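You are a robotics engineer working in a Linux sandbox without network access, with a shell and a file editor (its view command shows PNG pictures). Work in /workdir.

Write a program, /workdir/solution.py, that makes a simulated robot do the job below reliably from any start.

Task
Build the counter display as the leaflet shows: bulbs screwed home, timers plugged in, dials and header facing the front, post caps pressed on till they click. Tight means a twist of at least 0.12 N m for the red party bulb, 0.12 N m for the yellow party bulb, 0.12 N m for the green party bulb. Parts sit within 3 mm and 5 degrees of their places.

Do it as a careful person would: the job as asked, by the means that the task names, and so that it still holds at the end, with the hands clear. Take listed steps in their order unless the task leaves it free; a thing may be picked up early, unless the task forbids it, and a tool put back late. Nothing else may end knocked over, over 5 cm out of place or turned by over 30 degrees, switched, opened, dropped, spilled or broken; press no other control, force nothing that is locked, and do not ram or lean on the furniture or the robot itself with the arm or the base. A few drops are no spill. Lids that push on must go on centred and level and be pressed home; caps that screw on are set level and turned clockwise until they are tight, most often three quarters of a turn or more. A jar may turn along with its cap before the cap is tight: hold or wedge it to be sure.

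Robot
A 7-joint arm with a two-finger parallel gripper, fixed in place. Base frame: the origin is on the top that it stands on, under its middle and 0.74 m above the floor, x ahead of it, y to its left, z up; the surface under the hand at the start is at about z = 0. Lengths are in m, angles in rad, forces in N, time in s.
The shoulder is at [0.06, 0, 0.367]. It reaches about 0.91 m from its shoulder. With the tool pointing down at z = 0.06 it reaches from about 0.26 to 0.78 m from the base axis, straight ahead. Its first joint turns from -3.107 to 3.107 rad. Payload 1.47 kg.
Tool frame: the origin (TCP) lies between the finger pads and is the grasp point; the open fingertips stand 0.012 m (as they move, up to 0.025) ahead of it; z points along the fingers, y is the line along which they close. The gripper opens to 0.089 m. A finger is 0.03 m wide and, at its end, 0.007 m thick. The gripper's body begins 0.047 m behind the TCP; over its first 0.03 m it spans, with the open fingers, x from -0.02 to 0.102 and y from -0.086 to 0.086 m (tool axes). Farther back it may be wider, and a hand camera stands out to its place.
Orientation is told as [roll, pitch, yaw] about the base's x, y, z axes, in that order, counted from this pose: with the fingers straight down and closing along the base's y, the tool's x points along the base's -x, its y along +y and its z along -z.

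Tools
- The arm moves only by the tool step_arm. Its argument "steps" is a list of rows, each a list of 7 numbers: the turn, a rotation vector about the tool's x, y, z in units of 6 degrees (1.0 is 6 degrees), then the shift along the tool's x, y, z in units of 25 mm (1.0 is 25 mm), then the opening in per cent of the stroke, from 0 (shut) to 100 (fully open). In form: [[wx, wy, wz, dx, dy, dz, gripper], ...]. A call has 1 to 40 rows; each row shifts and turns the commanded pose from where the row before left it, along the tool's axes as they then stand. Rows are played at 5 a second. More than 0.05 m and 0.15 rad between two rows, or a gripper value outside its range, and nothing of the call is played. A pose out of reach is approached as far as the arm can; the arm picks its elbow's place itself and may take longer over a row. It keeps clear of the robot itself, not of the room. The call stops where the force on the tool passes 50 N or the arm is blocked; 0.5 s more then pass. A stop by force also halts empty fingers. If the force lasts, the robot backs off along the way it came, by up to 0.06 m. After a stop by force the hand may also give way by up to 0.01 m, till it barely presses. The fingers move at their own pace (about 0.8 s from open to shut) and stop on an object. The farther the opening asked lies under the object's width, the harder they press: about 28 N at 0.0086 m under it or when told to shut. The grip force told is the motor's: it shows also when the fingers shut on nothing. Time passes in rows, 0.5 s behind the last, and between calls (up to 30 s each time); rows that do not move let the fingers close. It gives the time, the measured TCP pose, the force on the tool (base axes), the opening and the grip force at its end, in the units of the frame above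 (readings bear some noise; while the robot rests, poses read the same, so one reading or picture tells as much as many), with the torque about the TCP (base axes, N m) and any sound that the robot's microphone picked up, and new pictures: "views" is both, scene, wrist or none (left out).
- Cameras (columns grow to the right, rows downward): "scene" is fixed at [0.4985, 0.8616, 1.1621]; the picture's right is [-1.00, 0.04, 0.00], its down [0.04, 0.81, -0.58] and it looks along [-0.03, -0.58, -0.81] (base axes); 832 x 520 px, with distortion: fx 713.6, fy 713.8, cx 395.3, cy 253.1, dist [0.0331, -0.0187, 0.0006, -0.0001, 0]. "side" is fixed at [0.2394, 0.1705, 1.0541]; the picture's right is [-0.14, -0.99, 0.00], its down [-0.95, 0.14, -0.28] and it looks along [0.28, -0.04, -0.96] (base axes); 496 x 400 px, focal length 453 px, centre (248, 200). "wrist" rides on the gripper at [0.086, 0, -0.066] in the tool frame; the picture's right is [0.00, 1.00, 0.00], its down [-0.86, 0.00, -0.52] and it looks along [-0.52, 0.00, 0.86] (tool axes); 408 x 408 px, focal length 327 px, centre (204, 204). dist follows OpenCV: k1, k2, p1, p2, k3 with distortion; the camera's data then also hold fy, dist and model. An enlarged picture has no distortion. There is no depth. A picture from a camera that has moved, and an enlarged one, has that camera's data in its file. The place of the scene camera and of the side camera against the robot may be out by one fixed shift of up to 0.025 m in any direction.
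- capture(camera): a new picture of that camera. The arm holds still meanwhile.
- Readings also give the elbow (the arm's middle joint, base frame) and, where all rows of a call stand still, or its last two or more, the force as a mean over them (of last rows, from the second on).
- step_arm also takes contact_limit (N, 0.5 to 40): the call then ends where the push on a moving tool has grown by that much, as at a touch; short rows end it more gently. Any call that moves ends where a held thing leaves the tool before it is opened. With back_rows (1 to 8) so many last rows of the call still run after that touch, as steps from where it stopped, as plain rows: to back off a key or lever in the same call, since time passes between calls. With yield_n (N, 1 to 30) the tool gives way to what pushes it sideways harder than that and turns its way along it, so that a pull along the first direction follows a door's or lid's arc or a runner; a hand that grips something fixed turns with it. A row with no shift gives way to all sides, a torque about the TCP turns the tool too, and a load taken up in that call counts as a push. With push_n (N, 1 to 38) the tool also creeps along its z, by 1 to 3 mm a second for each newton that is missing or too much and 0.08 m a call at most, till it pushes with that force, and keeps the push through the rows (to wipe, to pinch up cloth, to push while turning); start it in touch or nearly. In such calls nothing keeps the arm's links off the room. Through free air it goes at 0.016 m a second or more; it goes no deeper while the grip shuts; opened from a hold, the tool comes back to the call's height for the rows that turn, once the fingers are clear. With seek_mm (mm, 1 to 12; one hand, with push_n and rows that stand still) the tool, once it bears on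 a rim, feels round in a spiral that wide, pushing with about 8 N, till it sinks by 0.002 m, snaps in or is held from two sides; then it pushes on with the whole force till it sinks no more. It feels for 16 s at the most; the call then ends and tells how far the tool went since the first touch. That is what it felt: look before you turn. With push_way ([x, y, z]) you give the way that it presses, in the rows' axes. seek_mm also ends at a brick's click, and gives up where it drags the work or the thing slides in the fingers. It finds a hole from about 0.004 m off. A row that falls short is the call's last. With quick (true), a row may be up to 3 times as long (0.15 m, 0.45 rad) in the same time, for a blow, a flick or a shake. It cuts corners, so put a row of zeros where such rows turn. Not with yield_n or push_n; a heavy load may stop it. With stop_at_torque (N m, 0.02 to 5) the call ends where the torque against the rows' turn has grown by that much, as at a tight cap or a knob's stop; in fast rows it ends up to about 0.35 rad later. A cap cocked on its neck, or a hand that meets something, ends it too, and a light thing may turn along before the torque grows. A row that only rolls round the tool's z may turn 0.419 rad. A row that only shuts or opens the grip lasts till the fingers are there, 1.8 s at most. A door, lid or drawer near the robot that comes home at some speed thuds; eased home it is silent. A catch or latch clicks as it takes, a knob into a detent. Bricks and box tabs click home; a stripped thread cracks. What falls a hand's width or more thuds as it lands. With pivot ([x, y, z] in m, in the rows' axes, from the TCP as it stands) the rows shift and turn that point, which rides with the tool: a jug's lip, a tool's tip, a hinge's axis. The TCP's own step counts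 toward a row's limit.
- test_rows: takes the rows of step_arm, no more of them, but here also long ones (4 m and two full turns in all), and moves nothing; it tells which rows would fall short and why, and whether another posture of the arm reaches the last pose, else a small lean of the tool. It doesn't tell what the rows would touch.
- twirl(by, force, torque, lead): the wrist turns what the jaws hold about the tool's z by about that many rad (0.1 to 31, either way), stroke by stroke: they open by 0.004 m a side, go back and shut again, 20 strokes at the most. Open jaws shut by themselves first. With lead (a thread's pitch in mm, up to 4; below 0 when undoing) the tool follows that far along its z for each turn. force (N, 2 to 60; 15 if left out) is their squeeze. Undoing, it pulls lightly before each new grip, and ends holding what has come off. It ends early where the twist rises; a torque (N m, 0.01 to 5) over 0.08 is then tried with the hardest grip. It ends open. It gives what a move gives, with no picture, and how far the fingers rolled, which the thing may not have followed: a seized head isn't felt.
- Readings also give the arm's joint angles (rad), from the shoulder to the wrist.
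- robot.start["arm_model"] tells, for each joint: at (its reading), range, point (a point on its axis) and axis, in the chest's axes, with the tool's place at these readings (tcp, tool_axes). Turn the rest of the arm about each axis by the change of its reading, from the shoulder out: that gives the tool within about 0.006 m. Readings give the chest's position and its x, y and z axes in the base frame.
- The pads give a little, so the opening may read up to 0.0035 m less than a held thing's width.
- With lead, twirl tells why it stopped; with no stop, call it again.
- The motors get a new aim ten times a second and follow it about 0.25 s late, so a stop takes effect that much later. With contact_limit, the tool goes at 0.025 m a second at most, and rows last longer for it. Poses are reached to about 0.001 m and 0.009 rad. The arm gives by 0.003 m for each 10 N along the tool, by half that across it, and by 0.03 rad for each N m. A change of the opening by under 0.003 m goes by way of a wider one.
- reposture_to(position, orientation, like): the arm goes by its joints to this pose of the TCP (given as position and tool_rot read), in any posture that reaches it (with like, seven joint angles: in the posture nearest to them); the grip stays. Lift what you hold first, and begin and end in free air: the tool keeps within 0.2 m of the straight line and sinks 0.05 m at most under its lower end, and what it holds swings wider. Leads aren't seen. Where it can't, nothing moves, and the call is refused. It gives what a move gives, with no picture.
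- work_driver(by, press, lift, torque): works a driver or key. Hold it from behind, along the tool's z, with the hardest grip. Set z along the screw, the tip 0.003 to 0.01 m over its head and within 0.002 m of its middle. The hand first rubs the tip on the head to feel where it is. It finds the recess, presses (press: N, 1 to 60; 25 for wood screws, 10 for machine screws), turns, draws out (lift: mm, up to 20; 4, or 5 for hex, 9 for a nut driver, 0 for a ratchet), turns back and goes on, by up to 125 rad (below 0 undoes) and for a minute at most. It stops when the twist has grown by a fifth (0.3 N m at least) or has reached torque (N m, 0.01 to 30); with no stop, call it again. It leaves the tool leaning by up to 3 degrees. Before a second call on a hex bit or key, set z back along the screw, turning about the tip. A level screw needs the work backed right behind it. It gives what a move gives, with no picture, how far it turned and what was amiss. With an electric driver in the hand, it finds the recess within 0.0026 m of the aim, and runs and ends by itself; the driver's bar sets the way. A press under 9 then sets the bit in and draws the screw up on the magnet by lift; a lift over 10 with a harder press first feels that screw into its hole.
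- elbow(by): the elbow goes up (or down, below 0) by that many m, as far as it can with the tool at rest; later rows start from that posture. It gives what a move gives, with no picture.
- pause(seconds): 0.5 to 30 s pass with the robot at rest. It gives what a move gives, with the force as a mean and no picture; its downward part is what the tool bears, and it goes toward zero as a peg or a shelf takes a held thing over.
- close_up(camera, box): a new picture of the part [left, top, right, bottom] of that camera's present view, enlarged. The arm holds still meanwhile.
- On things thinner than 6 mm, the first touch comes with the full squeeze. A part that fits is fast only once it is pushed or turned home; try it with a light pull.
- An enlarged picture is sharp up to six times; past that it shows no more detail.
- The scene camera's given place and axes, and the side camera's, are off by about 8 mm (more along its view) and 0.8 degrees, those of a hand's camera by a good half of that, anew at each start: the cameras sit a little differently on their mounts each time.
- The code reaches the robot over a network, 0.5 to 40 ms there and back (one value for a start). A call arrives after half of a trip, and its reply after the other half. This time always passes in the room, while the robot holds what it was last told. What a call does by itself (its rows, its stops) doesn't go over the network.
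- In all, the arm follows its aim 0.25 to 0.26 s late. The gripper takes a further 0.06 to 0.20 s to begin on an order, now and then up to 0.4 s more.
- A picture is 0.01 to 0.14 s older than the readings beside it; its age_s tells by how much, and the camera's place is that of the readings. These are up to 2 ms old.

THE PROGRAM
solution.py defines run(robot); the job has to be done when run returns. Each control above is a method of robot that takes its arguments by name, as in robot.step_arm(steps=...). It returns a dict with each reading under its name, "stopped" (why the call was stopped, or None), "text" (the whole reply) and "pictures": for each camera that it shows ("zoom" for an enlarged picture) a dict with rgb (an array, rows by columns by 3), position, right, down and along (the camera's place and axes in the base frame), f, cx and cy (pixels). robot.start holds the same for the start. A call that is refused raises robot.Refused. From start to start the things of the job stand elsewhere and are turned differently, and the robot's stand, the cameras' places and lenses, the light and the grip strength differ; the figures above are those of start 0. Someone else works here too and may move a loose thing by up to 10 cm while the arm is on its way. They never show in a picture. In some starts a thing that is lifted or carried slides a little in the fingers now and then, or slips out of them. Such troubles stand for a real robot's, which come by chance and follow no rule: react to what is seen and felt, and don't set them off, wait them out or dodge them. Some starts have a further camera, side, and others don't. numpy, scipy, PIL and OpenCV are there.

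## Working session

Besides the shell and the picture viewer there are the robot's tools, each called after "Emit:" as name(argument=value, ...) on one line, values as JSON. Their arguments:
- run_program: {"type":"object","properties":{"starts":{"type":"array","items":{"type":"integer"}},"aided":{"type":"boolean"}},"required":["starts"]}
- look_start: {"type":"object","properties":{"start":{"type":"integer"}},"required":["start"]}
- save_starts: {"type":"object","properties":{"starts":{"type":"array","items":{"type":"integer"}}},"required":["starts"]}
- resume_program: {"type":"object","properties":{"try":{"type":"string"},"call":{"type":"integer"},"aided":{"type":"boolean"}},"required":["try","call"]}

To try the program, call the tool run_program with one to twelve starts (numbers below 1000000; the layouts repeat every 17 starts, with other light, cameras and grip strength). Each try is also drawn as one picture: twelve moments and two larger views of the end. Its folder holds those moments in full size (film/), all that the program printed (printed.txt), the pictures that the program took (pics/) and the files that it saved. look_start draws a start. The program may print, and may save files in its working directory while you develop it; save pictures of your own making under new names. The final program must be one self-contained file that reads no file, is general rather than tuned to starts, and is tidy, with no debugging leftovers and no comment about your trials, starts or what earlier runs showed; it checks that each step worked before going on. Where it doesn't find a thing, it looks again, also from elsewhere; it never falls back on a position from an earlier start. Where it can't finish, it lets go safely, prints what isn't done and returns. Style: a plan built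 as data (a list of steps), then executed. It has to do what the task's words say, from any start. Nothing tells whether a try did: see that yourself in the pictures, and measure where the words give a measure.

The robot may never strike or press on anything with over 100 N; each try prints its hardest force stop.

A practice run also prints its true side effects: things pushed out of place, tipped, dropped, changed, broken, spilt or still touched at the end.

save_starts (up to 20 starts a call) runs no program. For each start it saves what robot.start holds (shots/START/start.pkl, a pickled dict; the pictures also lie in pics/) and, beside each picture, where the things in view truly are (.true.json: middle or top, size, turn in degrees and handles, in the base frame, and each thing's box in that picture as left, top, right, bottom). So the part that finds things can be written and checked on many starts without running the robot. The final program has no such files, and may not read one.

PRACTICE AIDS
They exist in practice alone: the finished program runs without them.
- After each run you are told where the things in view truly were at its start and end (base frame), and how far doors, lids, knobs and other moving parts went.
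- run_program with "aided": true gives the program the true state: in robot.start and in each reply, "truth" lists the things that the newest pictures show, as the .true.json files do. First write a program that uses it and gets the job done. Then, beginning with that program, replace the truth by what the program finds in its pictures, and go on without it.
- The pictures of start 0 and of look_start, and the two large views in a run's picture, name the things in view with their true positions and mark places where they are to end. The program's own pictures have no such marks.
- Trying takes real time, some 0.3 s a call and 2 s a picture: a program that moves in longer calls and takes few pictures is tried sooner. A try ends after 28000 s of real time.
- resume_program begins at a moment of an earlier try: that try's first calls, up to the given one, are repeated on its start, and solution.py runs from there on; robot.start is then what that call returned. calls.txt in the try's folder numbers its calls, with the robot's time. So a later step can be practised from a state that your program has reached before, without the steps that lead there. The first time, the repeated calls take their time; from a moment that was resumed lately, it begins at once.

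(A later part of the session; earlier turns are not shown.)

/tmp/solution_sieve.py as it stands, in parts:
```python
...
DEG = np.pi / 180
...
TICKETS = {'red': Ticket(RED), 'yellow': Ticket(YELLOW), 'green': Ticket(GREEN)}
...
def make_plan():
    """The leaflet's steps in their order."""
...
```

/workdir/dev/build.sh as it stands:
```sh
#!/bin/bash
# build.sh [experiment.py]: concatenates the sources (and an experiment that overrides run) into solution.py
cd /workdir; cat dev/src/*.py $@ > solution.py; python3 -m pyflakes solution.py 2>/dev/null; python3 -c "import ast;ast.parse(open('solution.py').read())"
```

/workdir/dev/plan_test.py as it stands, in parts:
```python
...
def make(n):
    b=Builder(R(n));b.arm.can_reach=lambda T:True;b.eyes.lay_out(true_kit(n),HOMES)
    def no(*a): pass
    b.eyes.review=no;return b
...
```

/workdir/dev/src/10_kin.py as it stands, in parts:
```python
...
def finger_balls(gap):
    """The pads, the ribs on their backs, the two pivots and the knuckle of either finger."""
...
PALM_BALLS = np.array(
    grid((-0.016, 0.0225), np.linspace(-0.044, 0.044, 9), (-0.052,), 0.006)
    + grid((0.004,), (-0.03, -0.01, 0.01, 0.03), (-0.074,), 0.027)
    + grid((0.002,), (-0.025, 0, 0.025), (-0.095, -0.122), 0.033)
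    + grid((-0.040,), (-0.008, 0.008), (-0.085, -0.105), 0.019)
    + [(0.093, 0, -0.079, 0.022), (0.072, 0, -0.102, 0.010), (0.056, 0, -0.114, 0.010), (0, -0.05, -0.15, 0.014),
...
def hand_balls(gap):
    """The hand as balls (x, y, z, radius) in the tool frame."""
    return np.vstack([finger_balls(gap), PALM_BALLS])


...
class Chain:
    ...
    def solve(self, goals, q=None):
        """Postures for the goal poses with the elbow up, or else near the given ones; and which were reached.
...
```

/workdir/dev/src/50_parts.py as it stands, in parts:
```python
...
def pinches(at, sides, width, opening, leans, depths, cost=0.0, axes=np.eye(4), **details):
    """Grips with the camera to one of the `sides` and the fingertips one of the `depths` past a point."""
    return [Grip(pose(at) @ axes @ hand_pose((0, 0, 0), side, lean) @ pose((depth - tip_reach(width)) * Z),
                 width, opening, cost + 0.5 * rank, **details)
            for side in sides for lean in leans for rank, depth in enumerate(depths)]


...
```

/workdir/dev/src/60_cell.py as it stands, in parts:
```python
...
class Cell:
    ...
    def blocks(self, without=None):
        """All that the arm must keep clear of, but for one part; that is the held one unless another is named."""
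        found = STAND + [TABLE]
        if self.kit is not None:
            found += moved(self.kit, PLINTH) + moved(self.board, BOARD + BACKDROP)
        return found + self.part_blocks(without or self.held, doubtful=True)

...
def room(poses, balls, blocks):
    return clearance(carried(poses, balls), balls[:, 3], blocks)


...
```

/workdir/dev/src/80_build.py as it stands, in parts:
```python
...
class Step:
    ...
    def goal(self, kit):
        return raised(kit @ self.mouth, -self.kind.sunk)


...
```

Emit:
run_program(starts=[71,82,69,80,75,70,74,73], aided=true)

```text
start 71: the program ran to its end; ended at 990 s after 467 calls; force stops 0; side effects: none; picture: runs/033_start71/film.png
truly, at the start (base frame, m): grooved post middle [0.286, 0.645, 0.098], turned -90.0 degrees; grooved post middle [0.386, 0.645, 0.098], turned -90.0 degrees; header board middle [0.346, 0.715, 0.074], turned 0.0 degrees; red price ticket middle [0.371, 0.565, 0.027], turned -90.0 degrees; yellow price ticket middle [0.441, 0.565, 0.027], turned -90.0 degrees; green price ticket middle [0.301, 0.565, 0.027], turned -90.0 degrees; post cap middle [0.211, 0.63, 0.018], turned -90.0 degrees; post cap middle [0.211, 0.56, 0.018], turned -90.0 degrees; red party bulb middle [0.436, 0.068, 0.048], turned 159.0 degrees; yellow party bulb middle [0.236, 0.08, 0.048], turned -89.0 degrees; green party bulb middle [0.326, 0.075, 0.048], turned -90.0 degrees; dial timer middle [0.254, 0.032, 0.035], turned 126.0 degrees; dial timer middle [0.398, -0.031, 0.04], turned 12.0 degrees; display plinth middle [0.256, 0.32, 0.04], turned -90.0 degrees
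truly, at the end (base frame, m): grooved post middle [0.321, 0.438, 0.124], turned -90.0 degrees; grooved post middle [0.321, 0.198, 0.124], turned 90.0 degrees; header board middle [0.321, 0.318, 0.135], turned -90.0 degrees; red price ticket middle [0.189, 0.39, 0.053], turned -90.0 degrees; yellow price ticket middle [0.189, 0.318, 0.053], turned -90.0 degrees; green price ticket middle [0.189, 0.246, 0.053], turned -90.0 degrees; post cap middle [0.321, 0.198, 0.212], turned -180.0 degrees; post cap middle [0.321, 0.438, 0.212], turned -90.0 degrees; red party bulb middle [0.26, 0.391, 0.083], turned -139.0 degrees; yellow party bulb middle [0.26, 0.319, 0.083], turned -88.0 degrees; green party bulb middle [0.26, 0.247, 0.083], turned -58.0 degrees; dial timer middle [0.233, 0.17, 0.066], turned -90.0 degrees; dial timer middle [0.234, 0.467, 0.066], turned -90.0 degrees; display plinth middle [0.255, 0.319, 0.04], turned -90.0 degrees; display kit board middle [0.326, 0.32, 0.019], turned -90.0 degrees
                                                                                                                                                                                                                                                                                                                                                                                                                                                                                                                                                                                                                                                                                                                                                                                                                                                                                                                                                                                                                                                                                                                                                                                                                                                                                                                                                                                                                              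                                                                                                                                                                                                                                                                                                                                                                                                                                                                                                                                                                                                                                                                                                                                                                                                                                                                                                                                                                                                                                                             plinth moved [ 1.7 -0.4] worst (1.1, 'right post') [] NOT DONE [] [] calls 467 real 1137 cpu 281 pics 84

start 82: the program ran to its end; ended at 1544 s after 901 calls; force stops 0; side effects: none; picture: runs/033_start82/film.png
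truly, at the start (base frame, m): grooved post middle [0.286, 0.345, 0.098], turned -90.0 degrees; grooved post middle [0.386, 0.345, 0.098], turned -90.0 degrees; header board middle [0.346, 0.415, 0.074], turned 0.0 degrees; red price ticket middle [0.371, 0.265, 0.027], turned -90.0 degrees; yellow price ticket middle [0.441, 0.265, 0.027], turned -90.0 degrees; green price ticket middle [0.301, 0.265, 0.027], turned -90.0 degrees; post cap middle [0.231, 0.336, 0.018], turned -117.0 degrees; post cap middle [0.211, 0.26, 0.018], turned -90.0 degrees; red party bulb middle [0.432, -0.241, 0.048], turned 42.0 degrees; yellow party bulb middle [0.236, -0.225, 0.048], turned -90.0 degrees; green party bulb middle [0.312, -0.244, 0.048], turned 47.0 degrees; dial timer middle [0.271, -0.34, 0.04], turned -90.0 degrees; dial timer middle [0.401, -0.34, 0.04], turned -90.0 degrees; shipping label middle [0.243, 0.565, 0.075], turned -90.0 degrees; label feeder middle [0.269, 0.565, 0.038], turned -90.0 degrees; display plinth middle [0.256, 0.02, 0.04], turned -90.0 degrees
truly, at the end (base frame, m): grooved post middle [0.286, 0.345, 0.098], turned -90.0 degrees; grooved post middle [0.386, 0.345, 0.098], turned -90.0 degrees; header board middle [0.346, 0.415, 0.074], turned 0.0 degrees; red price ticket middle [0.19, 0.091, 0.053], turned 90.0 degrees; yellow price ticket middle [0.19, 0.019, 0.053], turned -90.0 degrees; green price ticket middle [0.417, 0.139, 0.011], turned 30.0 degrees; post cap middle [0.231, 0.336, 0.018], turned -117.0 degrees; post cap middle [0.211, 0.26, 0.018], turned -90.0 degrees; red party bulb middle [0.261, 0.092, 0.083], turned 52.0 degrees; yellow party bulb middle [0.261, 0.02, 0.083], turned -28.0 degrees; green party bulb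 middle [0.261, -0.052, 0.083], turned 56.0 degrees; dial timer middle [0.235, -0.129, 0.066], turned -90.0 degrees; dial timer middle [0.233, 0.168, 0.066], turned -90.0 degrees; display kit board middle [0.326, 0.02, 0.019], turned -90.0 degrees; display plinth middle [0.256, 0.02, 0.04], turned -90.0 degrees; display leaflet middle [0.596, 0.02, 0.133], turned -90.0 degrees
                                                                                                                                                                                                                                                                                                                                                                                                                                                                                                                                                                                                                                                                                                                                                                                                                                                                                                                                                                                                                                                                                                                                                                                                                                                                                                                                                                                                                                                                                                                                                                                                                                                                                                                                                                                                                                                                                  plinth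 moved [1.2 0.8] worst (447.2, 'right post') ['slot in the red ticket [ 1. -0. -0.] yaw -180 tilt 0', 'slot in the green ticket [-191.  227.  -42.] yaw 119 tilt 90', 'stand up the left post [-205.   -36.   -25.5] yaw 0 tilt 0', 'stand up the right post [-445.   -36.   -25.5] yaw -180 tilt 0', 'slide in the header [-395.   24.  -61.] yaw 90 tilt 0', 'press on the left cap [-120. -111. -194.] yaw 0 tilt 0', 'press on the right cap [-360. -111. -194.] yaw 0 tilt 0'] NOT DONE ['slot in the green ticket', 'stand up the left post', 'stand up the right post', 'slide in the header', 'press on the left cap', 'press on the right cap'] ['Runaway()'] calls 901 real 1505 cpu 349 pics 105

start 69: the program ran to its end; ended at 873 s after 440 calls; force stops 0; side effects: none; picture: runs/033_start69/film.png
truly, at the start (base frame, m): grooved post middle [0.694, 0.289, 0.098], turned -135.0 degrees; grooved post middle [0.764, 0.218, 0.098], turned -135.0 degrees; header board middle [0.786, 0.296, 0.074], turned -45.0 degrees; red price ticket middle [0.697, 0.172, 0.027], turned -135.0 degrees; yellow price ticket middle [0.747, 0.123, 0.027], turned -135.0 degrees; green price ticket middle [0.648, 0.222, 0.027], turned -135.0 degrees; post cap middle [0.63, 0.331, 0.018], turned -135.0 degrees; post cap middle [0.583, 0.262, 0.018], turned -3.0 degrees; red party bulb middle [0.378, -0.227, 0.048], turned -43.0 degrees; yellow party bulb middle [0.255, -0.079, 0.048], turned -135.0 degrees; green party bulb middle [0.319, -0.142, 0.048], turned -135.0 degrees; dial timer middle [0.199, -0.185, 0.04], turned -135.0 degrees; dial timer middle [0.291, -0.277, 0.04], turned -135.0 degrees; display plinth middle [0.443, 0.081, 0.04], turned -135.0 degrees
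truly, at the end (base frame, m): grooved post middle [0.573, 0.118, 0.124], turned -135.0 degrees; grooved post middle [0.403, -0.051, 0.124], turned 45.0 degrees; header board middle [0.489, 0.034, 0.135], turned -135.0 degrees; red price ticket middle [0.446, 0.178, 0.053], turned -135.0 degrees; yellow price ticket middle [0.394, 0.127, 0.053], turned -135.0 degrees; green price ticket middle [0.344, 0.075, 0.053], turned -135.0 degrees; post cap middle [0.573, 0.118, 0.212], turned 135.0 degrees; post cap middle [0.403, -0.051, 0.212], turned -135.0 degrees; red party bulb middle [0.496, 0.127, 0.083], turned 1.0 degrees; yellow party bulb middle [0.445, 0.077, 0.083], turned -104.0 degrees; green party bulb middle [0.394, 0.026, 0.083], turned -103.0 degrees; dial timer middle [0.322, -0.008, 0.066], turned -135.0 degrees; dial timer middle [0.531, 0.201, 0.066], turned -135.0 degrees; display plinth middle [0.442, 0.08, 0.04], turned -135.0 degrees; display kit board middle [0.492, 0.031, 0.019], turned -135.0 degrees
                                                                                                                                                                                                                                                                                                                                                                                                                                                                                                                                                                                                                                                                                                                                                                                                                                                                                                                                                                                                                                                                                                                                                                                                                                                                                                                                                                                                              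                                                                                                                                                                                                                                                                                                                                                                                                                                                                                                                                                                                                                                                                                                                                                                                                                                                                                                                                                                                                                                                                          plinth moved [-0.3 -0.9] worst (1.4, 'yellow ticket') [] NOT DONE [] [] calls 440 real 1044 cpu 229 pics 79

start 80: the program ran to its end; ended at 902 s after 440 calls; force stops 0; side effects: none; picture: runs/033_start80/film.png
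truly, at the start (base frame, m): grooved post middle [0.286, 0.645, 0.098], turned -90.0 degrees; grooved post middle [0.386, 0.645, 0.098], turned -90.0 degrees; header board middle [0.346, 0.715, 0.074], turned 0.0 degrees; red price ticket middle [0.371, 0.565, 0.027], turned -90.0 degrees; yellow price ticket middle [0.441, 0.565, 0.027], turned -90.0 degrees; green price ticket middle [0.301, 0.565, 0.027], turned -90.0 degrees; post cap middle [0.211, 0.63, 0.018], turned -90.0 degrees; post cap middle [0.211, 0.56, 0.018], turned -90.0 degrees; red party bulb middle [0.416, 0.075, 0.048], turned -90.0 degrees; yellow party bulb middle [0.236, 0.075, 0.048], turned -90.0 degrees; green party bulb middle [0.326, 0.075, 0.048], turned -90.0 degrees; dial timer middle [0.281, 0.001, 0.035], turned 117.0 degrees; dial timer middle [0.41, -0.028, 0.04], turned 103.0 degrees; display plinth middle [0.256, 0.32, 0.04], turned -90.0 degrees; display kit board middle [0.326, 0.32, 0.019], turned -90.0 degrees
truly, at the end (base frame, m): grooved post middle [0.322, 0.44, 0.124], turned -90.0 degrees; grooved post middle [0.322, 0.2, 0.124], turned 90.0 degrees; header board middle [0.322, 0.321, 0.135], turned -90.0 degrees; red price ticket middle [0.19, 0.393, 0.053], turned -90.0 degrees; yellow price ticket middle [0.191, 0.32, 0.053], turned -90.0 degrees; green price ticket middle [0.19, 0.248, 0.053], turned -90.0 degrees; post cap middle [0.322, 0.2, 0.212], turned -180.0 degrees; post cap middle [0.322, 0.44, 0.212], turned -180.0 degrees; red party bulb middle [0.261, 0.392, 0.083], turned -28.0 degrees; yellow party bulb middle [0.261, 0.32, 0.083], turned -58.0 degrees; green party bulb middle [0.261, 0.248, 0.083], turned -58.0 degrees; dial timer middle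 [0.234, 0.173, 0.066], turned -90.0 degrees; dial timer middle [0.234, 0.469, 0.066], turned -90.0 degrees; display plinth middle [0.256, 0.32, 0.04], turned -90.0 degrees; display kit board middle [0.326, 0.32, 0.019], turned -90.0 degrees
                                                                                                                                                                                                                                                                                                                                                                                                                                                                                                                                                                                                                                                                                                                                                                                                                                                                                                                                                                                                                                                                                                                                                                                                                                                                                                                                                                                                                                                                                                                                                                                                                                                                                                                                                                                                                                                                                                                                                                                                                                                                                                                                                                                                                                              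                                                                                                                                                                                                                                          plinth moved [-0.2  0.5] worst (1.0, 'yellow ticket') [] NOT DONE [] [] calls 440 real 1038 cpu 228 pics 74

start 75: the program ran to its end; ended at 837 s after 431 calls; force stops 0; side effects: none; picture: runs/033_start75/film.png
truly, at the start (base frame, m): grooved post middle [0.286, 0.145, 0.098], turned -90.0 degrees; grooved post middle [0.386, 0.145, 0.098], turned -90.0 degrees; header board middle [0.346, 0.215, 0.074], turned 0.0 degrees; red price ticket middle [0.371, 0.065, 0.027], turned -90.0 degrees; yellow price ticket middle [0.441, 0.065, 0.027], turned -90.0 degrees; green price ticket middle [0.301, 0.065, 0.027], turned -90.0 degrees; post cap middle [0.211, 0.13, 0.018], turned -90.0 degrees; post cap middle [0.211, 0.06, 0.018], turned -90.0 degrees; red party bulb middle [0.416, -0.425, 0.048], turned -90.0 degrees; yellow party bulb middle [0.254, -0.442, 0.048], turned -141.0 degrees; green party bulb middle [0.326, -0.425, 0.048], turned -90.0 degrees; dial timer middle [0.271, -0.54, 0.04], turned -90.0 degrees; dial timer middle [0.401, -0.54, 0.04], turned -90.0 degrees; display plinth middle [0.256, -0.18, 0.04], turned -90.0 degrees; display kit board middle [0.326, -0.18, 0.019], turned -90.0 degrees
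truly, at the end (base frame, m): grooved post middle [0.322, -0.3, 0.124], turned 90.0 degrees; grooved post middle [0.322, -0.06, 0.124], turned -90.0 degrees; header board middle [0.322, -0.18, 0.135], turned -90.0 degrees; red price ticket middle [0.19, -0.109, 0.053], turned -90.0 degrees; yellow price ticket middle [0.19, -0.18, 0.053], turned -90.0 degrees; green price ticket middle [0.19, -0.252, 0.053], turned -90.0 degrees; post cap middle [0.322, -0.06, 0.212], turned -90.0 degrees; post cap middle [0.322, -0.3, 0.212], turned -178.0 degrees; red party bulb middle [0.261, -0.108, 0.083], turned 34.0 degrees; yellow party bulb middle [0.261, -0.18, 0.083], turned -114.0 degrees; green party bulb middle [0.261, -0.252, 0.083], turned -88.0 degrees; dial timer middle [0.234, -0.329, 0.066], turned -90.0 degrees; dial timer middle [0.234, -0.033, 0.066], turned -90.0 degrees; display plinth middle [0.256, -0.18, 0.04], turned -90.0 degrees; display kit board middle [0.326, -0.18, 0.019], turned -90.0 degrees
                                                                                                                                                                                                                                                                                                                                                                                                                                                                                                                                                                                                                                                                                                                                                                                                                                                                                                                                                                                                                                                                                                                                                                                                                                                                                                                                                                                                                        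                                                                                                                                                                                                                                                                                                                                                                                                                                                                                                                                                                                                                                                                                                                                                                                                                                                                                                                                                                                                                                                                     plinth moved [0.5 0.2] worst (1.0, 'right timer') [] NOT DONE [] [] calls 431 real 945 cpu 190 pics 70

start 70: the program ran to its end; ended at 941 s after 475 calls; force stops 0; side effects: none; picture: runs/033_start70/film.png
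truly, at the start (base frame, m): grooved post middle [0.286, 0.445, 0.098], turned -90.0 degrees; grooved post middle [0.386, 0.445, 0.098], turned -90.0 degrees; header board middle [0.346, 0.515, 0.074], turned 0.0 degrees; red price ticket middle [0.371, 0.365, 0.027], turned -90.0 degrees; yellow price ticket middle [0.441, 0.365, 0.027], turned -90.0 degrees; green price ticket middle [0.301, 0.365, 0.027], turned -90.0 degrees; post cap middle [0.211, 0.43, 0.018], turned -90.0 degrees; post cap middle [0.206, 0.375, 0.018], turned 6.0 degrees; red party bulb middle [0.425, -0.144, 0.048], turned -33.0 degrees; yellow party bulb middle [0.236, -0.125, 0.048], turned -90.0 degrees; green party bulb middle [0.326, -0.125, 0.048], turned -90.0 degrees; dial timer middle [0.271, -0.24, 0.04], turned -90.0 degrees; dial timer middle [0.395, -0.255, 0.04], turned -45.0 degrees; display leaflet middle [0.596, 0.12, 0.133], turned -90.0 degrees; display kit board middle [0.326, 0.12, 0.019], turned -90.0 degrees; display plinth middle [0.256, 0.12, 0.04], turned -90.0 degrees
truly, at the end (base frame, m): grooved post middle [0.32, 0.238, 0.124], turned -90.0 degrees; grooved post middle [0.321, -0.001, 0.124], turned 90.0 degrees; header board middle [0.32, 0.119, 0.135], turned -90.0 degrees; red price ticket middle [0.188, 0.191, 0.053], turned -90.0 degrees; yellow price ticket middle [0.188, 0.118, 0.053], turned -90.0 degrees; green price ticket middle [0.189, 0.046, 0.053], turned -90.0 degrees; post cap middle [0.32, 0.238, 0.212], turned -180.0 degrees; post cap middle [0.321, -0.001, 0.212], turned -180.0 degrees; red party bulb middle [0.26, 0.191, 0.083], turned 19.0 degrees; yellow party bulb middle [0.26, 0.119, 0.083], turned -26.0 degrees; green party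 bulb middle [0.26, 0.047, 0.083], turned -53.0 degrees; dial timer middle [0.232, 0.267, 0.066], turned -90.0 degrees; dial timer middle [0.233, -0.03, 0.066], turned -90.0 degrees; display plinth middle [0.255, 0.119, 0.04], turned -90.0 degrees; display kit board middle [0.326, 0.12, 0.019], turned -90.0 degrees; display leaflet middle [0.596, 0.12, 0.133], turned -90.0 degrees
                                                                                                                                                                                                                                                                                                                                                                                                                                                                                                                                                                                                                                                                                                                                                                                                                                                                                                                                                                                                                                                                                                                                                                                                                                                                                                                                                                                                                                                                                                                                                                                                                                                                                                                                                                                                                                                                                                                                                                                                                                                                                                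                                                                                                                                                                                                                                                                                                                                                                                            plinth moved [ 2.  -0.5] worst (1.5, 'left post') [] NOT DONE [] [] calls 475 real 1075 cpu 230 pics 80

start 74: the program ran to its end; ended at 889 s after 452 calls; force stops 0; side effects: none; picture: runs/033_start74/film.png
truly, at the start (base frame, m): grooved post middle [0.658, 0.254, 0.098], turned -135.0 degrees; grooved post middle [0.729, 0.183, 0.098], turned -135.0 degrees; header board middle [0.75, 0.261, 0.074], turned -45.0 degrees; red price ticket middle [0.662, 0.137, 0.027], turned -135.0 degrees; yellow price ticket middle [0.711, 0.088, 0.027], turned -135.0 degrees; green price ticket middle [0.612, 0.187, 0.027], turned -135.0 degrees; post cap middle [0.595, 0.296, 0.018], turned -135.0 degrees; post cap middle [0.545, 0.233, 0.018], turned -40.0 degrees; red party bulb middle [0.347, -0.241, 0.048], turned -135.0 degrees; yellow party bulb middle [0.22, -0.114, 0.048], turned -135.0 degrees; green party bulb middle [0.284, -0.178, 0.048], turned -135.0 degrees; dial timer middle [0.163, -0.22, 0.04], turned -135.0 degrees; dial timer middle [0.264, -0.314, 0.04], turned 11.0 degrees; display leaflet middle [0.647, -0.195, 0.133], turned -135.0 degrees; display kit board middle [0.457, -0.004, 0.019], turned -135.0 degrees; display plinth middle [0.407, 0.045, 0.04], turned -135.0 degrees
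truly, at the end (base frame, m): grooved post middle [0.538, 0.083, 0.124], turned -135.0 degrees; grooved post middle [0.369, -0.087, 0.124], turned 45.0 degrees; header board middle [0.454, -0.001, 0.135], turned -135.0 degrees; red price ticket middle [0.411, 0.142, 0.053], turned -135.0 degrees; yellow price ticket middle [0.359, 0.091, 0.053], turned -135.0 degrees; green price ticket middle [0.309, 0.04, 0.053], turned -135.0 degrees; post cap middle [0.538, 0.083, 0.212], turned -135.0 degrees; post cap middle [0.369, -0.087, 0.212], turned -135.0 degrees; red party bulb middle [0.461, 0.093, 0.083], turned -73.0 degrees; yellow party bulb middle [0.41, 0.042, 0.083], turned -103.0 degrees; green party bulb middle [0.359, -0.009, 0.083], turned -103.0 degrees; dial timer middle [0.287, -0.044, 0.066], turned -135.0 degrees; dial timer middle [0.496, 0.166, 0.066], turned -135.0 degrees; display plinth middle [0.407, 0.045, 0.04], turned -135.0 degrees; display kit board middle [0.457, -0.004, 0.019], turned -135.0 degrees
                                                                                                                                                                                                                                                                                                                                                                                                                                                                                                                                                                                                                                                                                                                                                                                                                                                                                                                                                                                                                                                                                                                                                                                                                                                                                                                                                                                                         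                                                                                                                                                                                                                                                                                                                                                                                                                                                                                                                                                                                                                                                                                                                                                                                                                                                                                                                                                                                                                                                                               plinth moved [ 1.  -0.4] worst (1.5, 'yellow ticket') [] NOT DONE [] [] calls 452 real 1016 cpu 213 pics 74

start 73: the program ran to its end; ended at 875 s after 429 calls; force stops 0; side effects: none; picture: runs/033_start73/film.png
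truly, at the start (base frame, m): grooved post middle [0.694, 0.289, 0.098], turned -135.0 degrees; grooved post middle [0.764, 0.219, 0.098], turned -135.0 degrees; header board middle [0.786, 0.296, 0.074], turned -45.0 degrees; red price ticket middle [0.697, 0.173, 0.027], turned -135.0 degrees; yellow price ticket middle [0.747, 0.123, 0.027], turned -135.0 degrees; green price ticket middle [0.648, 0.222, 0.027], turned -135.0 degrees; post cap middle [0.63, 0.332, 0.018], turned -135.0 degrees; post cap middle [0.581, 0.282, 0.018], turned -135.0 degrees; red party bulb middle [0.372, -0.225, 0.048], turned -149.0 degrees; yellow party bulb middle [0.255, -0.078, 0.048], turned -135.0 degrees; green party bulb middle [0.319, -0.142, 0.048], turned -135.0 degrees; dial timer middle [0.199, -0.185, 0.04], turned -135.0 degrees; dial timer middle [0.291, -0.276, 0.04], turned -135.0 degrees; display plinth middle [0.443, 0.081, 0.04], turned -135.0 degrees; display kit board middle [0.492, 0.031, 0.019], turned -135.0 degrees
truly, at the end (base frame, m): grooved post middle [0.573, 0.119, 0.124], turned -135.0 degrees; grooved post middle [0.403, -0.051, 0.124], turned 45.0 degrees; header board middle [0.488, 0.034, 0.135], turned -135.0 degrees; red price ticket middle [0.446, 0.178, 0.053], turned -135.0 degrees; yellow price ticket middle [0.395, 0.128, 0.053], turned -135.0 degrees; green price ticket middle [0.344, 0.077, 0.053], turned -135.0 degrees; post cap middle [0.403, -0.051, 0.212], turned 135.0 degrees; post cap middle [0.573, 0.119, 0.212], turned -135.0 degrees; red party bulb middle [0.496, 0.128, 0.083], turned -79.0 degrees; yellow party bulb middle [0.445, 0.077, 0.083], turned -102.0 degrees; green party bulb middle [0.394, 0.027, 0.083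], turned -103.0 degrees; dial timer middle [0.321, -0.008, 0.066], turned -135.0 degrees; dial timer middle [0.532, 0.202, 0.067], turned -135.0 degrees; display plinth middle [0.442, 0.081, 0.04], turned -135.0 degrees; display kit board middle [0.492, 0.031, 0.019], turned -135.0 degrees
                                                                                                                                                                                                                                                                                                                                                                                                                                                                                                                                                                                                                                                                                                                                                                                                                                                                                                                                                                                                                                                                                                                                                                                                                                                                                                                                                                                                                                                                                                                                                                                                                                                                                                                                                                                                                                                                                                                                                                                                                                                                                                                                                                                            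                                                                                                                                                                                                                                                                                               plinth moved [ 0.2 -0.6] worst (1.6, 'left timer') [] NOT DONE [] [] calls 429 real 1025 cpu 215 pics 72
```

```bash
cd /workdir; LIM=400 python dev/brief.py 033:82 | cut -c1-200 | head -150
```

```text
##### /workdir/runs/033_start82
== screw in the yellow bulb call 84 t=213
 stroke 109 twist 0.02 F [-0.1 6.3 0.2] gap 44.0 q7 1.80 tcp [ -0.6 4.6 104.1] [0.09]
== screw in the green bulb call 139 t=319
 touch 154 foot [71.9 4.7 57.9] goal [72. 5. 56.5] F [-1.2 0.3 -0.2]
 stroke 184 twist 0.01 F [ 0.6 -6.5 -0.4] gap 43.6 q7 1.61 tcp [ 73. 4.9 104.9] [0.083]
== plug in the left timer call 194 t=422
 confirm 214 True views 1 0.37 err [-0.2 1.6 0.8] yaw 0 tilt 1.0/0 true off [ 0.1 -2.2 -0. ] sup 0.75 n 77
== slot in the red ticket call 233 t=495
 touch 251 foot [-70.3 -66.8 45.3] goal [-81.1 -66. 46.2] F [-1. 0.2 0. ]
 touch 252 foot [-70.8 -66.8 45.2] goal [-81.1 -66. 46.2] F [-1.1 -0.2 -0.2]
 touch 253 foot [-72.4 -66.5 46. ] goal [-81.1 -66. 46.2] F [-0.8 -0.5 -0.6]
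 touch 254 foot [-72.9 -66.5 45.7] goal [-81.1 -66. 46.2] F [-0.8 -1.2 -0.3]
== slot in the yellow ticket call 263 t=549
 touch 280 foot [ -0.4 -65.2 43.9] goal [ -0. -66. 37.2] F [0.9 0.5 0.6]
 ~stopped 281 stopped in row 2: it sank and bears again, or is held from two sides
 confirm 288 True views 1 0.80 err [-0.6 1.7 2.2] yaw 2 tilt 2.9/0 true off [-0.4 -1.3 -0. ] sup 0.98 n 44
== slot in the green ticket call 288 t=595
 hold 304 foot shift [0.9 0.2 1.5] turn [-0.1 4. 0. ] err [ 0.6 -1.8 -1. ] yaw 0 tilt 4.2/3 sup 0.94 n 120
 ~slide 308 green ticket [ 0.4 -0.9 2.3] tilt 3
 touch 309 foot [-246.5 44.1 9.1] goal [-245.9 44. -1.1] F [0.5 1.3 0.8]
slot in the green ticket: it lies badly in the hand
 hold 327 foot shift [ 1. 0.2 -0.7] turn [-0.1 3.6 0.1] err [ 0.1 -1.2 0. ] yaw 0 tilt 4.1/4 sup 0.99 n 113
 touch 332 foot [-246.1 41.5 18. ] goal [-246.7 42.9 -1.1] F [0. 0.1 0.9]
 ~moved 333 t=682 green ticket [-245. 42. 36.] -> [-247. 57. 17.] yaw -90.0 -90.0 tilt 111 tcp [-245. 49. 58.]
slot in the green ticket: it lies badly in the hand
 spot 338 green ticket False err [ 1.6 -15.6 19. ] yaw 0 tilt 2.8/111 sup 0.20 n 18
 choose 347 lean 6 seat 105 roll 0 w 50 stopover [-211. 176. 10.] tilt 89
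 touch 358 foot [-211. 175.8 19.1] goal [-211.3 176. 0.5] F [ 0. -0.1 0.2]
 ~moved 359 t=748 green ticket [-220. 159. 19.] -> [-221. 160. 16.] yaw 60.0 60.0 tilt 100 tcp [-225. 150. 43.]
 choose 362 lean 15 seat 105 roll 0 w 50 stopover [-211. 176. 10.] tilt 89
 spot 365 green ticket True err [-0.8 0.5 3.1] yaw -2 tilt 89.8/100 sup 0.71 n 51
 ~moved 367 t=757 green ticket [-221. 160. 16.] -> [-209. 154. 11.] yaw 60.0 63.0 tilt 90 tcp [-227. 150. 44.]
 spot 372 green ticket False err [-12.8 6.6 8.1] yaw -5 tilt 89.8/90 sup 0.32 n 23
slot in the green ticket: the fingers did not close on the part
 choose 378 lean 0 seat 90 roll 0 w 36 stopover [-211. 176. 10.] tilt 89
 touch 390 foot [-212. 175.4 19.9] goal [-211.3 176. 0.5] F [-0.3 -0.6 0.4]
 ~moved 391 t=805 green ticket [-221. 159. 20.] -> [-221. 159. 16.] yaw 61.0 61.0 tilt 100 tcp [-220. 159. 43.]
 choose 394 lean 1 seat 90 roll 0 w 36 stopover [-211. 176. 10.] tilt 89
 spot 397 green ticket False err [ 0.2 -0.1 3.9] yaw -1 tilt 90.0/100 sup 0.51 n 39
 choose 404 lean 29 seat 75 roll 0 w 50 stopover [-136. 151. 10.] tilt 89
 ~stopped 410 stopped in row 1: the held thing left the tool
 ~moved 410 t=847 green ticket [-221. 159. 16.] -> [-209. 157. 11.] yaw 61.0 62.0 tilt 90 tcp [-218. 159. 42.]
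 spot 419 green ticket False err [-11.7 2.8 5.8] yaw -1 tilt 103.2/90 sup 0.43 n 26
slot in the green ticket: the fingers did not close on the part
 choose 425 lean 0 seat 90 roll 0 w 36 stopover [-211. 176. 10.] tilt 89
 touch 436 foot [-210.8 176.9 19.3] goal [-211.3 176. 0.5] F [-0.9 0.2 -0.4]
 ~moved 437 t=898 green ticket [-220. 160. 19.] -> [-220. 161. 16.] yaw 60.0 61.0 tilt 100 tcp [-219. 161. 42.]
 choose 440 lean 0 seat 90 roll 0 w 36 stopover [-211. 176. 10.] tilt 89
 spot 443 green ticket False err [ 0.2 -0.5 3.3] yaw -1 tilt 90.0/100 sup 0.52 n 40
 choose 450 lean 6 seat 105 roll 0 w 50 stopover [-104. 169. 10.] tilt 89
 touch 459 foot [-104. 169.7 12.3] goal [-104.7 168.8 0.5] F [ 0.2 -0.6 0.7]
 choose 463 lean 15 seat 105 roll 0 w 50 stopover [-104. 169. 10.] tilt 89
 touch 474 foot [-105. 169.2 10.9] goal [-104.7 168.8 0.5] F [0.6 0. 1.1]
 choose 478 lean 15 seat 105 roll 0 w 50 stopover [-104. 169. 10.] tilt 89
 touch 489 foot [-104.9 169. 10.5] goal [-104.7 168.8 0.5] F [-0.4 -0.9 0.9]
 choose 493 lean 15 seat 105 roll 0 w 50 stopover [-104. 169. 10.] tilt 89
 touch 504 foot [-105.6 169.5 11.2] goal [-104.7 168.8 0.5] F [ 0.1 -0.1 0. ]
 choose 508 lean 15 seat 105 roll 0 w 50 stopover [-104. 169. 10.] tilt 89
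 touch 519 foot [-104.9 169.4 10.5] goal [-104.7 168.8 0.5] F [ 0.1 -0.4 0.7]
 choose 523 lean 15 seat 105 roll 0 w 50 stopover [-104. 169. 10.] tilt 89
 touch 534 foot [-104.7 168.6 10.7] goal [-104.7 168.8 0.5] F [ 0.7 -0.2 0.3]
slot in the green ticket: it does not keep still
 choose 538 lean 15 seat 105 roll 0 w 50 stopover [-104. 169. 10.] tilt 89
 touch 549 foot [-105.3 169.1 10.9] goal [-104.7 168.8 0.5] F [-0.1 -0.9 0.8]
 choose 553 lean 15 seat 105 roll 0 w 50 stopover [-104. 169. 10.] tilt 89
 touch 564 foot [-105.5 169. 10.7] goal [-104.7 168.8 0.5] F [ 0.5 0.2 -0.1]
 choose 568 lean 15 seat 105 roll 0 w 50 stopover [-104. 169. 10.] tilt 89
 touch 579 foot [-104.3 167.8 10.5] goal [-104.7 168.8 0.5] F [0.2 0.1 0.2]
 choose 583 lean 15 seat 105 roll 0 w 50 stopover [-104. 169. 10.] tilt 89
 touch 594 foot [-104.5 168.8 10.8] goal [-104.7 168.8 0.5] F [0. 1.2 1.4]
 choose 598 lean 15 seat 105 roll 0 w 50 stopover [-104. 169. 10.] tilt 89
 touch 609 foot [-103.5 169. 11. ] goal [-104.7 168.8 0.5] F [ 1. -1. 0.7]
 choose 613 lean 15 seat 105 roll 0 w 50 stopover [-104. 169. 10.] tilt 89
 touch 624 foot [-105.1 168.7 10.6] goal [-104.7 168.8 0.5] F [-0.3 -0.9 0.7]
 choose 628 lean 15 seat 105 roll 0 w 50 stopover [-104. 169. 10.] tilt 89
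 touch 639 foot [-104.5 168.9 10.6] goal [-104.7 168.8 0.5] F [ 0.6 -0.4 0.7]
 choose 643 lean 15 seat 105 roll 0 w 50 stopover [-104. 169. 10.] tilt 89
 touch 654 foot [-105.5 169.5 10.8] goal [-104.7 168.8 0.5] F [0.2 0. 0.8]
slot in the green ticket: it does not keep still
 choose 658 lean 15 seat 105 roll 0 w 50 stopover [-104. 169. 10.] tilt 89
 touch 669 foot [-104.9 168.2 11.2] goal [-104.7 168.8 0.5] F [-0.1 0.2 -0.6]
 choose 673 lean 16 seat 105 roll 0 w 50 stopover [-104. 169. 10.] tilt 89
 touch 684 foot [-103.7 168.2 11.1] goal [-104.7 168.8 0.5] F [ 0.1 -0.3 1.1]
 choose 688 lean 15 seat 105 roll 0 w 50 stopover [-104. 169. 10.] tilt 89
 touch 699 foot [-104.3 167.9 10.5] goal [-104.7 168.8 0.5] F [-1.2 -1.1 0.7]
 choose 703 lean 15 seat 105 roll 0 w 50 stopover [-104. 169. 10.] tilt 89
 touch 714 foot [-105.6 169.4 10.7] goal [-104.7 168.8 0.5] F [ 1. -0.9 0.2]
 choose 718 lean 15 seat 105 roll 0 w 50 stopover [-104. 169. 10.] tilt 89
 touch 729 foot [-104.4 169. 10.8] goal [-104.7 168.8 0.5] F [0.1 0.6 0.6]
 choose 733 lean 15 seat 105 roll 0 w 50 stopover [-104. 169. 10.] tilt 89
 touch 744 foot [-103.8 169.2 10.7] goal [-104.7 168.8 0.5] F [-0.4 0.5 0.9]
 choose 748 lean 15 seat 105 roll 0 w 50 stopover [-104. 169. 10.] tilt 89
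 ~stopped 756 stopped in row 8: the held thing left the tool
slot in the green ticket: the part has left the fingers
 choose 762 lean 15 seat 105 roll 0 w 50 stopover [-104. 169. 10.] tilt 89
 touch 773 foot [-104.7 169.2 10.6] goal [-104.7 168.8 0.5] F [-1. -0.7 0.2]
 choose 777 lean 15 seat 105 roll 0 w 50 stopover [-104. 169. 10.] tilt 89
 touch 788 foot [-104.3 169.2 11. ] goal [-104.7 168.8 0.5] F [-0.4 0.2 1.3]
 choose 792 lean 15 seat 105 roll 0 w 50 stopover [-104. 169. 10.] tilt 89
 touch 803 foot [-103.6 169.8 10.8] goal [-104.7 168.8 0.5] F [0.6 0.3 0.4]
 choose 807 lean 15 seat 105 roll 0 w 50 stopover [-104. 169. 10.] tilt 89
 touch 818 foot [-104.7 169.7 11.4] goal [-104.7 168.8 0.5] F [-0.3 -0.3 1. ]
 choose 822 lean 15 seat 105 roll 0 w 50 stopover [-104. 169. 10.] tilt 89
 touch 833 foot [-105.2 168.2 10.6] goal [-104.7 168.8 0.5] F [0. 0. 0.2]
 choose 837 lean 15 seat 105 roll 0 w 50 stopover [-104. 169. 10.] tilt 89
 touch 848 foot [-104.7 168.5 11.8] goal [-104.7 168.8 0.5] F [ 1.1 0.4 -0.5]
 choose 852 lean 15 seat 105 roll 0 w 50 stopover [-104. 169. 10.] tilt 89
 touch 863 foot [-104.1 169.7 10.9] goal [-104.7 168.8 0.5] F [0.9 0.1 1.1]
 choose 867 lean 15 seat 105 roll 0 w 50 stopover [-104. 169. 10.] tilt 89
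 touch 878 foot [-103.9 169.6 10.9] goal [-104.7 168.8 0.5] F [ 0.2 -0.2 1.4]
slot in the green ticket: it does not keep still
 choose 882 lean 15 seat 105 roll 0 w 50 stopover [-104. 169. 10.] tilt 89
 touch 893 foot [-104.2 169.5 11.3] goal [-104.7 168.8 0.5] F [ 0.3 -0.5 0.5]
 choose 897 lean 15 seat 105 roll 0 w 50 stopover [-104. 169. 10.] tilt 89
Traceback (most recent call last):
 File "solution.py", line 2378, in play
 r=_play(self,rows,**k)
 File "solution.py", line 320, in play
 self.note(self.robot.step_arm(steps=rows[first:first + 40], **options))
 ~~~~~~~~~~~~~~~~~~~^^^^^^^^^^^^^^^^^^^^^^^^^^^^^^^^^^^^^^^^^
 File "solution.py", line 2288, in call
 if self.n>MAXCALLS or time.time()-self.t0>MAXREAL: raise Runaway()
 ^^^^^^^^^^^^^^^
<run_path>.Runaway
```

```bash
cd /workdir; bash dev/build.sh; cd dev; export OMP_NUM_THREADS=1; cat > t_tmp.py <<'EOF'
from plan_test import *
for n in (14,2):
  b=make(n);plan=make_plan()
  for step in plan:
    p=[p for p in b.cell.parts if p.kind is step.kind and not p.fitted][0]
    if step.kind in TICKETS.values():
        print(n,step.title)
        for side in (90,-90):
          for depth in (0.010,0.006,0.003,0.0):
            out=[]
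            for lean in range(8,33,3):
              for sg in (1,-1):
                g=pinches(0.027*Z,[side*DEG],0.05,0.06,[sg*lean*DEG],[depth])[0]
                if g.tool[1,2]>0: continue
                T=step.goal(b.cell.kit)@g.tool
                q,ok=b.arm.chain.solve(T[None]);gap=room(T[None],np.vstack([hand_balls(.059),finger_balls(.05)]),b.cell.blocks(p))[0]
                palm=room(T[None],PALM_BALLS,b.cell.blocks(p))[0]
                out.append('%d:%s%.0f/%.0f'%(lean,'' if ok[0] and q[0,3]<3.16 else '~' if ok[0] else 'X',1000*gap,1000*palm))
            print('  ',side,depth,*out)
    p.pose=step.goal(b.cell.kit);p.fitted=True
EOF
python t_tmp.py
```

```text
14 slot in the red ticket
   90 0.01 8:~6/8 11:6/7 14:5/6 17:5/6 20:4/4 23:0/0 26:-3/-3 29:-7/-7 32:-10/-10
   90 0.006 8:~7/12 11:7/10 14:7/9 17:7/8 20:4/4 23:1/1 26:-3/-3 29:-7/-7 32:-10/-10
   90 0.003 8:~7/14 11:~7/13 14:7/12 17:7/9 20:5/5 23:1/1 26:-2/-2 29:-6/-6 32:-10/-10
   90 0.0 8:~7/17 11:~7/15 14:7/14 17:7/11 20:7/7 23:3/3 26:-2/-2 29:-6/-6 32:-10/-10
   -90 0.01 8:~6/16 11:6/12 14:5/8 17:4/4 20:0/0 23:-3/-3 26:-7/-7 29:-10/-10 32:-12/-12
   -90 0.006 8:~7/19 11:7/15 14:7/11 17:7/7 20:4/4 23:0/0 26:-3/-3 29:-6/-6 32:-8/-8
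   -90 0.003 8:~7/22 11:~7/18 14:7/14 17:7/10 20:7/7 23:3/3 26:-0/-0 29:-3/-3 32:-5/-5
   -90 0.0 8:~7/24 11:~7/21 14:7/17 17:7/13 20:7/9 23:6/6 26:3/3 29:0/0 32:-3/-3
14 slot in the yellow ticket
   90 0.01 8:X4/8 11:X4/7 14:~4/6 17:4/6 20:4/4 23:0/0 26:-3/-3 29:-7/-7 32:-10/-10
   90 0.006 8:X4/12 11:X3/10 14:~3/9 17:3/8 20:3/4 23:1/1 26:-3/-3 29:-7/-7 32:-10/-10
   90 0.003 8:X4/14 11:X4/13 14:~4/12 17:4/9 20:4/5 23:1/1 26:-2/-2 29:-6/-6 32:-10/-10
   90 0.0 8:X5/17 11:X5/15 14:~5/14 17:5/11 20:5/7 23:3/3 26:-2/-2 29:-6/-6 32:-10/-10
   -90 0.01 8:X-28/-28 11:X-22/-22 14:X-17/-17 17:X-11/-11 20:X-5/-5 23:X-3/-3 26:X-7/-7 29:X-10/-10 32:X-12/-12
   -90 0.006 8:X-27/-27 11:X-22/-22 14:X-16/-16 17:X-10/-10 20:X-4/-4 23:X0/0 26:X-3/-3 29:X-6/-6 32:X-8/-8
   -90 0.003 8:X-27/-27 11:X-21/-21 14:X-15/-15 17:X-9/-9 20:X-3/-3 23:X3/3 26:X-0/-0 29:X-3/-3 32:X-5/-5
   -90 0.0 8:X-26/-26 11:X-21/-21 14:X-15/-15 17:X-8/-8 20:X-2/-2 23:X4/4 26:X3/3 29:X0/0 32:X-3/-3
14 slot in the green ticket
   90 0.01 8:X4/8 11:~4/7 14:~4/6 17:4/6 20:4/4 23:0/0 26:-3/-3 29:-7/-7 32:-10/-10
   90 0.006 8:X4/12 11:~3/10 14:~3/9 17:3/8 20:3/4 23:1/1 26:-3/-3 29:-7/-7 32:-10/-10
   90 0.003 8:X4/14 11:~4/13 14:~4/12 17:4/9 20:4/5 23:1/1 26:-2/-2 29:-6/-6 32:-10/-10
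   90 0.0 8:X5/17 11:~5/15 14:~5/14 17:5/11 20:5/7 23:3/3 26:-2/-2 29:-6/-6 32:-10/-10
   -90 0.01 8:X-9/-9 11:~-5/-5 14:~-1/-1 17:3/3 20:X0/0 23:X-3/-3 26:X-7/-7 29:X-10/-10 32:X-12/-12
   -90 0.006 8:X-9/-9 11:~-5/-5 14:~-0/-0 17:3/4 20:3/4 23:X0/0 26:X-3/-3 29:X-6/-6 32:X-8/-8
   -90 0.003 8:X-9/-9 11:~-4/-4 14:~0/0 17:4/5 20:4/7 23:X3/3 26:X-0/-0 29:X-3/-3 32:X-5/-5
   -90 0.0 8:X-8/-8 11:~-4/-4 14:~1/1 17:5/6 20:5/9 23:5/6 26:X3/3 29:X0/0 32:X-3/-3
2 slot in the red ticket
   90 0.01 8:6/8 11:6/7 14:5/6 17:5/6 20:4/4 23:0/0 26:-3/-3 29:-7/-7 32:-10/-10
   90 0.006 8:7/12 11:7/10 14:7/9 17:7/8 20:4/4 23:1/1 26:-3/-3 29:-7/-7 32:-10/-10
   90 0.003 8:7/14 11:7/13 14:7/12 17:7/9 20:5/5 23:1/1 26:-2/-2 29:-6/-6 32:-10/-10
   90 0.0 8:7/17 11:7/15 14:7/14 17:7/11 20:7/7 23:3/3 26:-2/-2 29:-6/-6 32:-10/-10
   -90 0.01 8:6/16 11:6/12 14:5/8 17:4/4 20:0/0 23:-3/-3 26:-7/-7 29:-10/-10 32:-12/-12
   -90 0.006 8:7/19 11:7/15 14:7/11 17:7/7 20:4/4 23:0/0 26:-3/-3 29:-6/-6 32:-8/-8
   -90 0.003 8:7/22 11:7/18 14:7/14 17:7/10 20:7/7 23:3/3 26:-0/-0 29:-3/-3 32:-5/-5
   -90 0.0 8:7/25 11:7/21 14:7/17 17:7/13 20:7/9 23:6/6 26:3/3 29:0/0 32:-3/-3
2 slot in the yellow ticket
   90 0.01 8:4/8 11:4/7 14:4/6 17:4/6 20:4/4 23:0/0 26:-3/-3 29:-7/-7 32:-10/-10
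   90 0.006 8:4/12 11:3/10 14:3/9 17:3/8 20:3/4 23:1/1 26:-3/-3 29:-7/-7 32:-10/-10
   90 0.003 8:4/14 11:4/13 14:4/12 17:4/9 20:4/5 23:1/1 26:-2/-2 29:-6/-6 32:-10/-10
   90 0.0 8:5/17 11:5/15 14:5/14 17:5/11 20:5/7 23:3/3 26:-2/-2 29:-6/-6 32:-10/-10
   -90 0.01 8:4/16 11:4/12 14:4/8 17:4/4 20:0/0 23:-3/-3 26:-7/-7 29:-10/-10 32:-12/-12
   -90 0.006 8:4/19 11:3/15 14:3/11 17:3/7 20:3/4 23:0/0 26:-3/-3 29:-6/-6 32:-8/-8
   -90 0.003 8:4/22 11:4/18 14:4/14 17:4/10 20:4/7 23:3/3 26:-0/-0 29:-3/-3 32:-5/-5
   -90 0.0 8:5/25 11:5/21 14:5/17 17:5/13 20:5/9 23:5/6 26:3/3 29:0/0 32:-3/-3
2 slot in the green ticket
   90 0.01 8:X4/8 11:~4/7 14:~4/6 17:4/6 20:4/4 23:0/0 26:-3/-3 29:-7/-7 32:-10/-10
   90 0.006 8:X4/12 11:~3/10 14:~3/9 17:3/8 20:3/4 23:1/1 26:-3/-3 29:-7/-7 32:-10/-10
   90 0.003 8:X4/14 11:X4/13 14:~4/12 17:4/9 20:4/5 23:1/1 26:-2/-2 29:-6/-6 32:-10/-10
   90 0.0 8:X5/17 11:X5/15 14:~5/14 17:5/11 20:5/7 23:3/3 26:-2/-2 29:-6/-6 32:-10/-10
   -90 0.01 8:X-12/-12 11:~-8/-8 14:~-4/-4 17:1/1 20:X0/0 23:X-3/-3 26:X-7/-7 29:X-10/-10 32:X-12/-12
   -90 0.006 8:X-12/-12 11:~-8/-8 14:~-3/-3 17:2/2 20:X3/4 23:X0/0 26:X-3/-3 29:X-6/-6 32:X-8/-8
   -90 0.003 8:X-12/-12 11:X-7/-7 14:~-2/-2 17:3/3 20:4/7 23:X3/3 26:X-0/-0 29:X-3/-3 32:X-5/-5
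   -90 0.0 8:X-11/-11 11:X-7/-7 14:~-2/-2 17:4/4 20:5/9 23:X5/6 26:X3/3 29:X0/0 32:X-3/-3
```

```bash
cd /workdir/dev; export OMP_NUM_THREADS=1; cat t_reg.py dump.py; grep -h -B0 "^ hold" ../runs/03[13]_start*/printed.txt | wc -l; ls ../runs/0[23]*/d*_hold[567].pkl | wc -l
```

```text
"""t_reg.py TAG KINDS [RUNGLOB]: replays dumps, prints statistics and the worst cases"""
from dump import *
import os,re
from multiprocessing import Pool
tag,kinds=sys.argv[1],sys.argv[2].split(',');runs=sys.argv[3] if len(sys.argv)>3 else '02[0-9]'
IDX={'bulb':(0,1,2),'timer':(3,4),'ticket':(5,6,7),'post':(8,9),'header':(10,),'cap':(11,12)}
import solution as S
LAST={}
_fit=S.fit
def fit_(*a,**k):
    LAST['fit']=r=_fit(*a,**k);return r
S.fit=fit_
def one(f):
    d,eyes,views,part=load(f);kind=part.kind;t,G=truth(d,part);mid=MID[type(kind)]*Z;extra=''
    if tag=='spot':
        off=norm(apply(part.pose,mid)-t['centre']);ok=eyes.track(part,views[0])
        if not ok and (off>.007 or abs(tilt_of(part.pose)/DEG-t['tilt'])>8): return None
        r=settle(views[:1],kind,part.pose,0 if ok else .008)[1]
    elif tag=='hold':
        eyes.view=lambda box=None:views[-1];rolls=(0,)
        if isinstance(kind,Bulb): rolls=kind.SLIGHT
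        eyes.check_hold(views[0],rolls);part.pose=d['tool']@eyes.cell.hold;ok=True;r=LAST['fit']
    else:
        plan=make_plan();goal=min([s.goal(d['kit']) for s in plan if s.kind is kind],key=lambda g:norm(apply(g,mid)-t['centre']))
        if norm(apply(goal,mid)-t['centre'])>.0025: return None
        part.pose=goal
        for n in range(1,len(views)+1):
            ok=eyes.shows_home(part,goal,views[:n])
            if ok: break
        r=LAST['fit'];extra='views %d mis %.2f'%(n,misplacement(kind,part.pose,kind.nearest(goal,part.pose)))
    e=1000*(apply(part.pose,mid)-t['centre'])
    return ok,e,tilt_of(part.pose)/DEG-t['tilt'],r.support,r.count,f.split('/')[-2][:3]+':'+f.split('start')[-1].replace('/d',':')[:-4],extra,t['tilt']
for k in kinds:
    fs=[f for i in IDX[k] for f in sorted(glob.glob('/workdir/runs/%s_start*/d*_%s%d.pkl'%(runs,tag,i)))]
    with Pool(2) as p: R=[r for r in p.map(one,fs) if r]
    E=np.array([r[1] for r in R if r[0]]);T=np.array([r[2] for r in R if r[0]]);S_=np.array([r[3] for r in R])
    print('##',k,len(R),'fails',sum(not r[0] for r in R),'mean',E.mean(0),'xy50/90',np.percentile(norm(E[:,:2],axis=1),(50,90)),'z50/90',np.percentile(abs(E[:,2]),(50,90)),'tilt50/90',np.percentile(abs(T),(50,90)),'sup5/25/50',np.percentile(S_,(5,25,50)))
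    for r in sorted(R,key=lambda r:-(100*(not r[0])+norm(r[1])+abs(r[2])/2))[:int(os.environ.get('N',5))]: print('  ',r[5],r[0],r[1].round(1),'dtilt %.1f/%d sup %.2f n %d'%(r[2],r[7],r[3],r[4]),r[6])
from util import *
class FakeArm: pass
def load(f):
    d=pickle.load(open(f,'rb'));cell=Cell.__new__(Cell);cell.kit,cell.board=d['kit'],d['board']
    cell.parts=[Part(k,T,se,fi) for (k,_),T,fi,se in zip(HOMES,d['poses'],d['fitted'],d.get('seen',[True]*13))]
    cell.held=None if d['held'] is None else cell.parts[d['held']];cell.hold=d['hold'];cell.arm=FakeArm();cell.arm.tool=d['tool'];cell.arm.gap=d["gap"];cell.arm.camera=inv(d["tool"])@camera_pose(d["views"][-1][0])
    eyes=Eyes(cell);eyes.mount,eyes.balance=d['mount'],d['balance'];part=None if d['part'] is None else cell.parts[d['part']];views=[]
    for pic,fingers in d['views']:
        v=View(pic,eyes.mount,eyes.balance);v.fingers=fingers;views.append(eyes.focus(v,part))
    return d,eyes,views,part
NAMES={**{k:c+' party bulb' for c,k in BULBS.items()},**{k:c+' price ticket' for c,k in TICKETS.items()},TIMER:'dial timer',POST:'grooved post',HEADER:'header board',CAP:'post cap'}
MID={Bulb:.0392,Timer:.028,Ticket:.018,Post:.0885,Header:.065,Cap:.009}
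def truth(d,part,T=None):
    T=part.pose if T is None else T;c=apply(T,MID[type(part.kind)]*Z)
    t=min([t for t in d['truth'] if t['name']==NAMES[part.kind]],key=lambda t:norm(c-t['centre']))
    return t,pose(t['centre'],t['yaw']*DEG*Z)@pose(-MID[type(part.kind)]*Z)
def err(d,part,T=None):
    T=part.pose if T is None else T;t,G=truth(d,part,T);c=apply(T,MID[type(part.kind)]*Z)
    return 'err(own) %s turn %s tilt/%d'%(1000*G[:3,:3].T@(c-t['centre']),turn_of(inv(G)@T)/DEG,t['tilt'])
442
133
```

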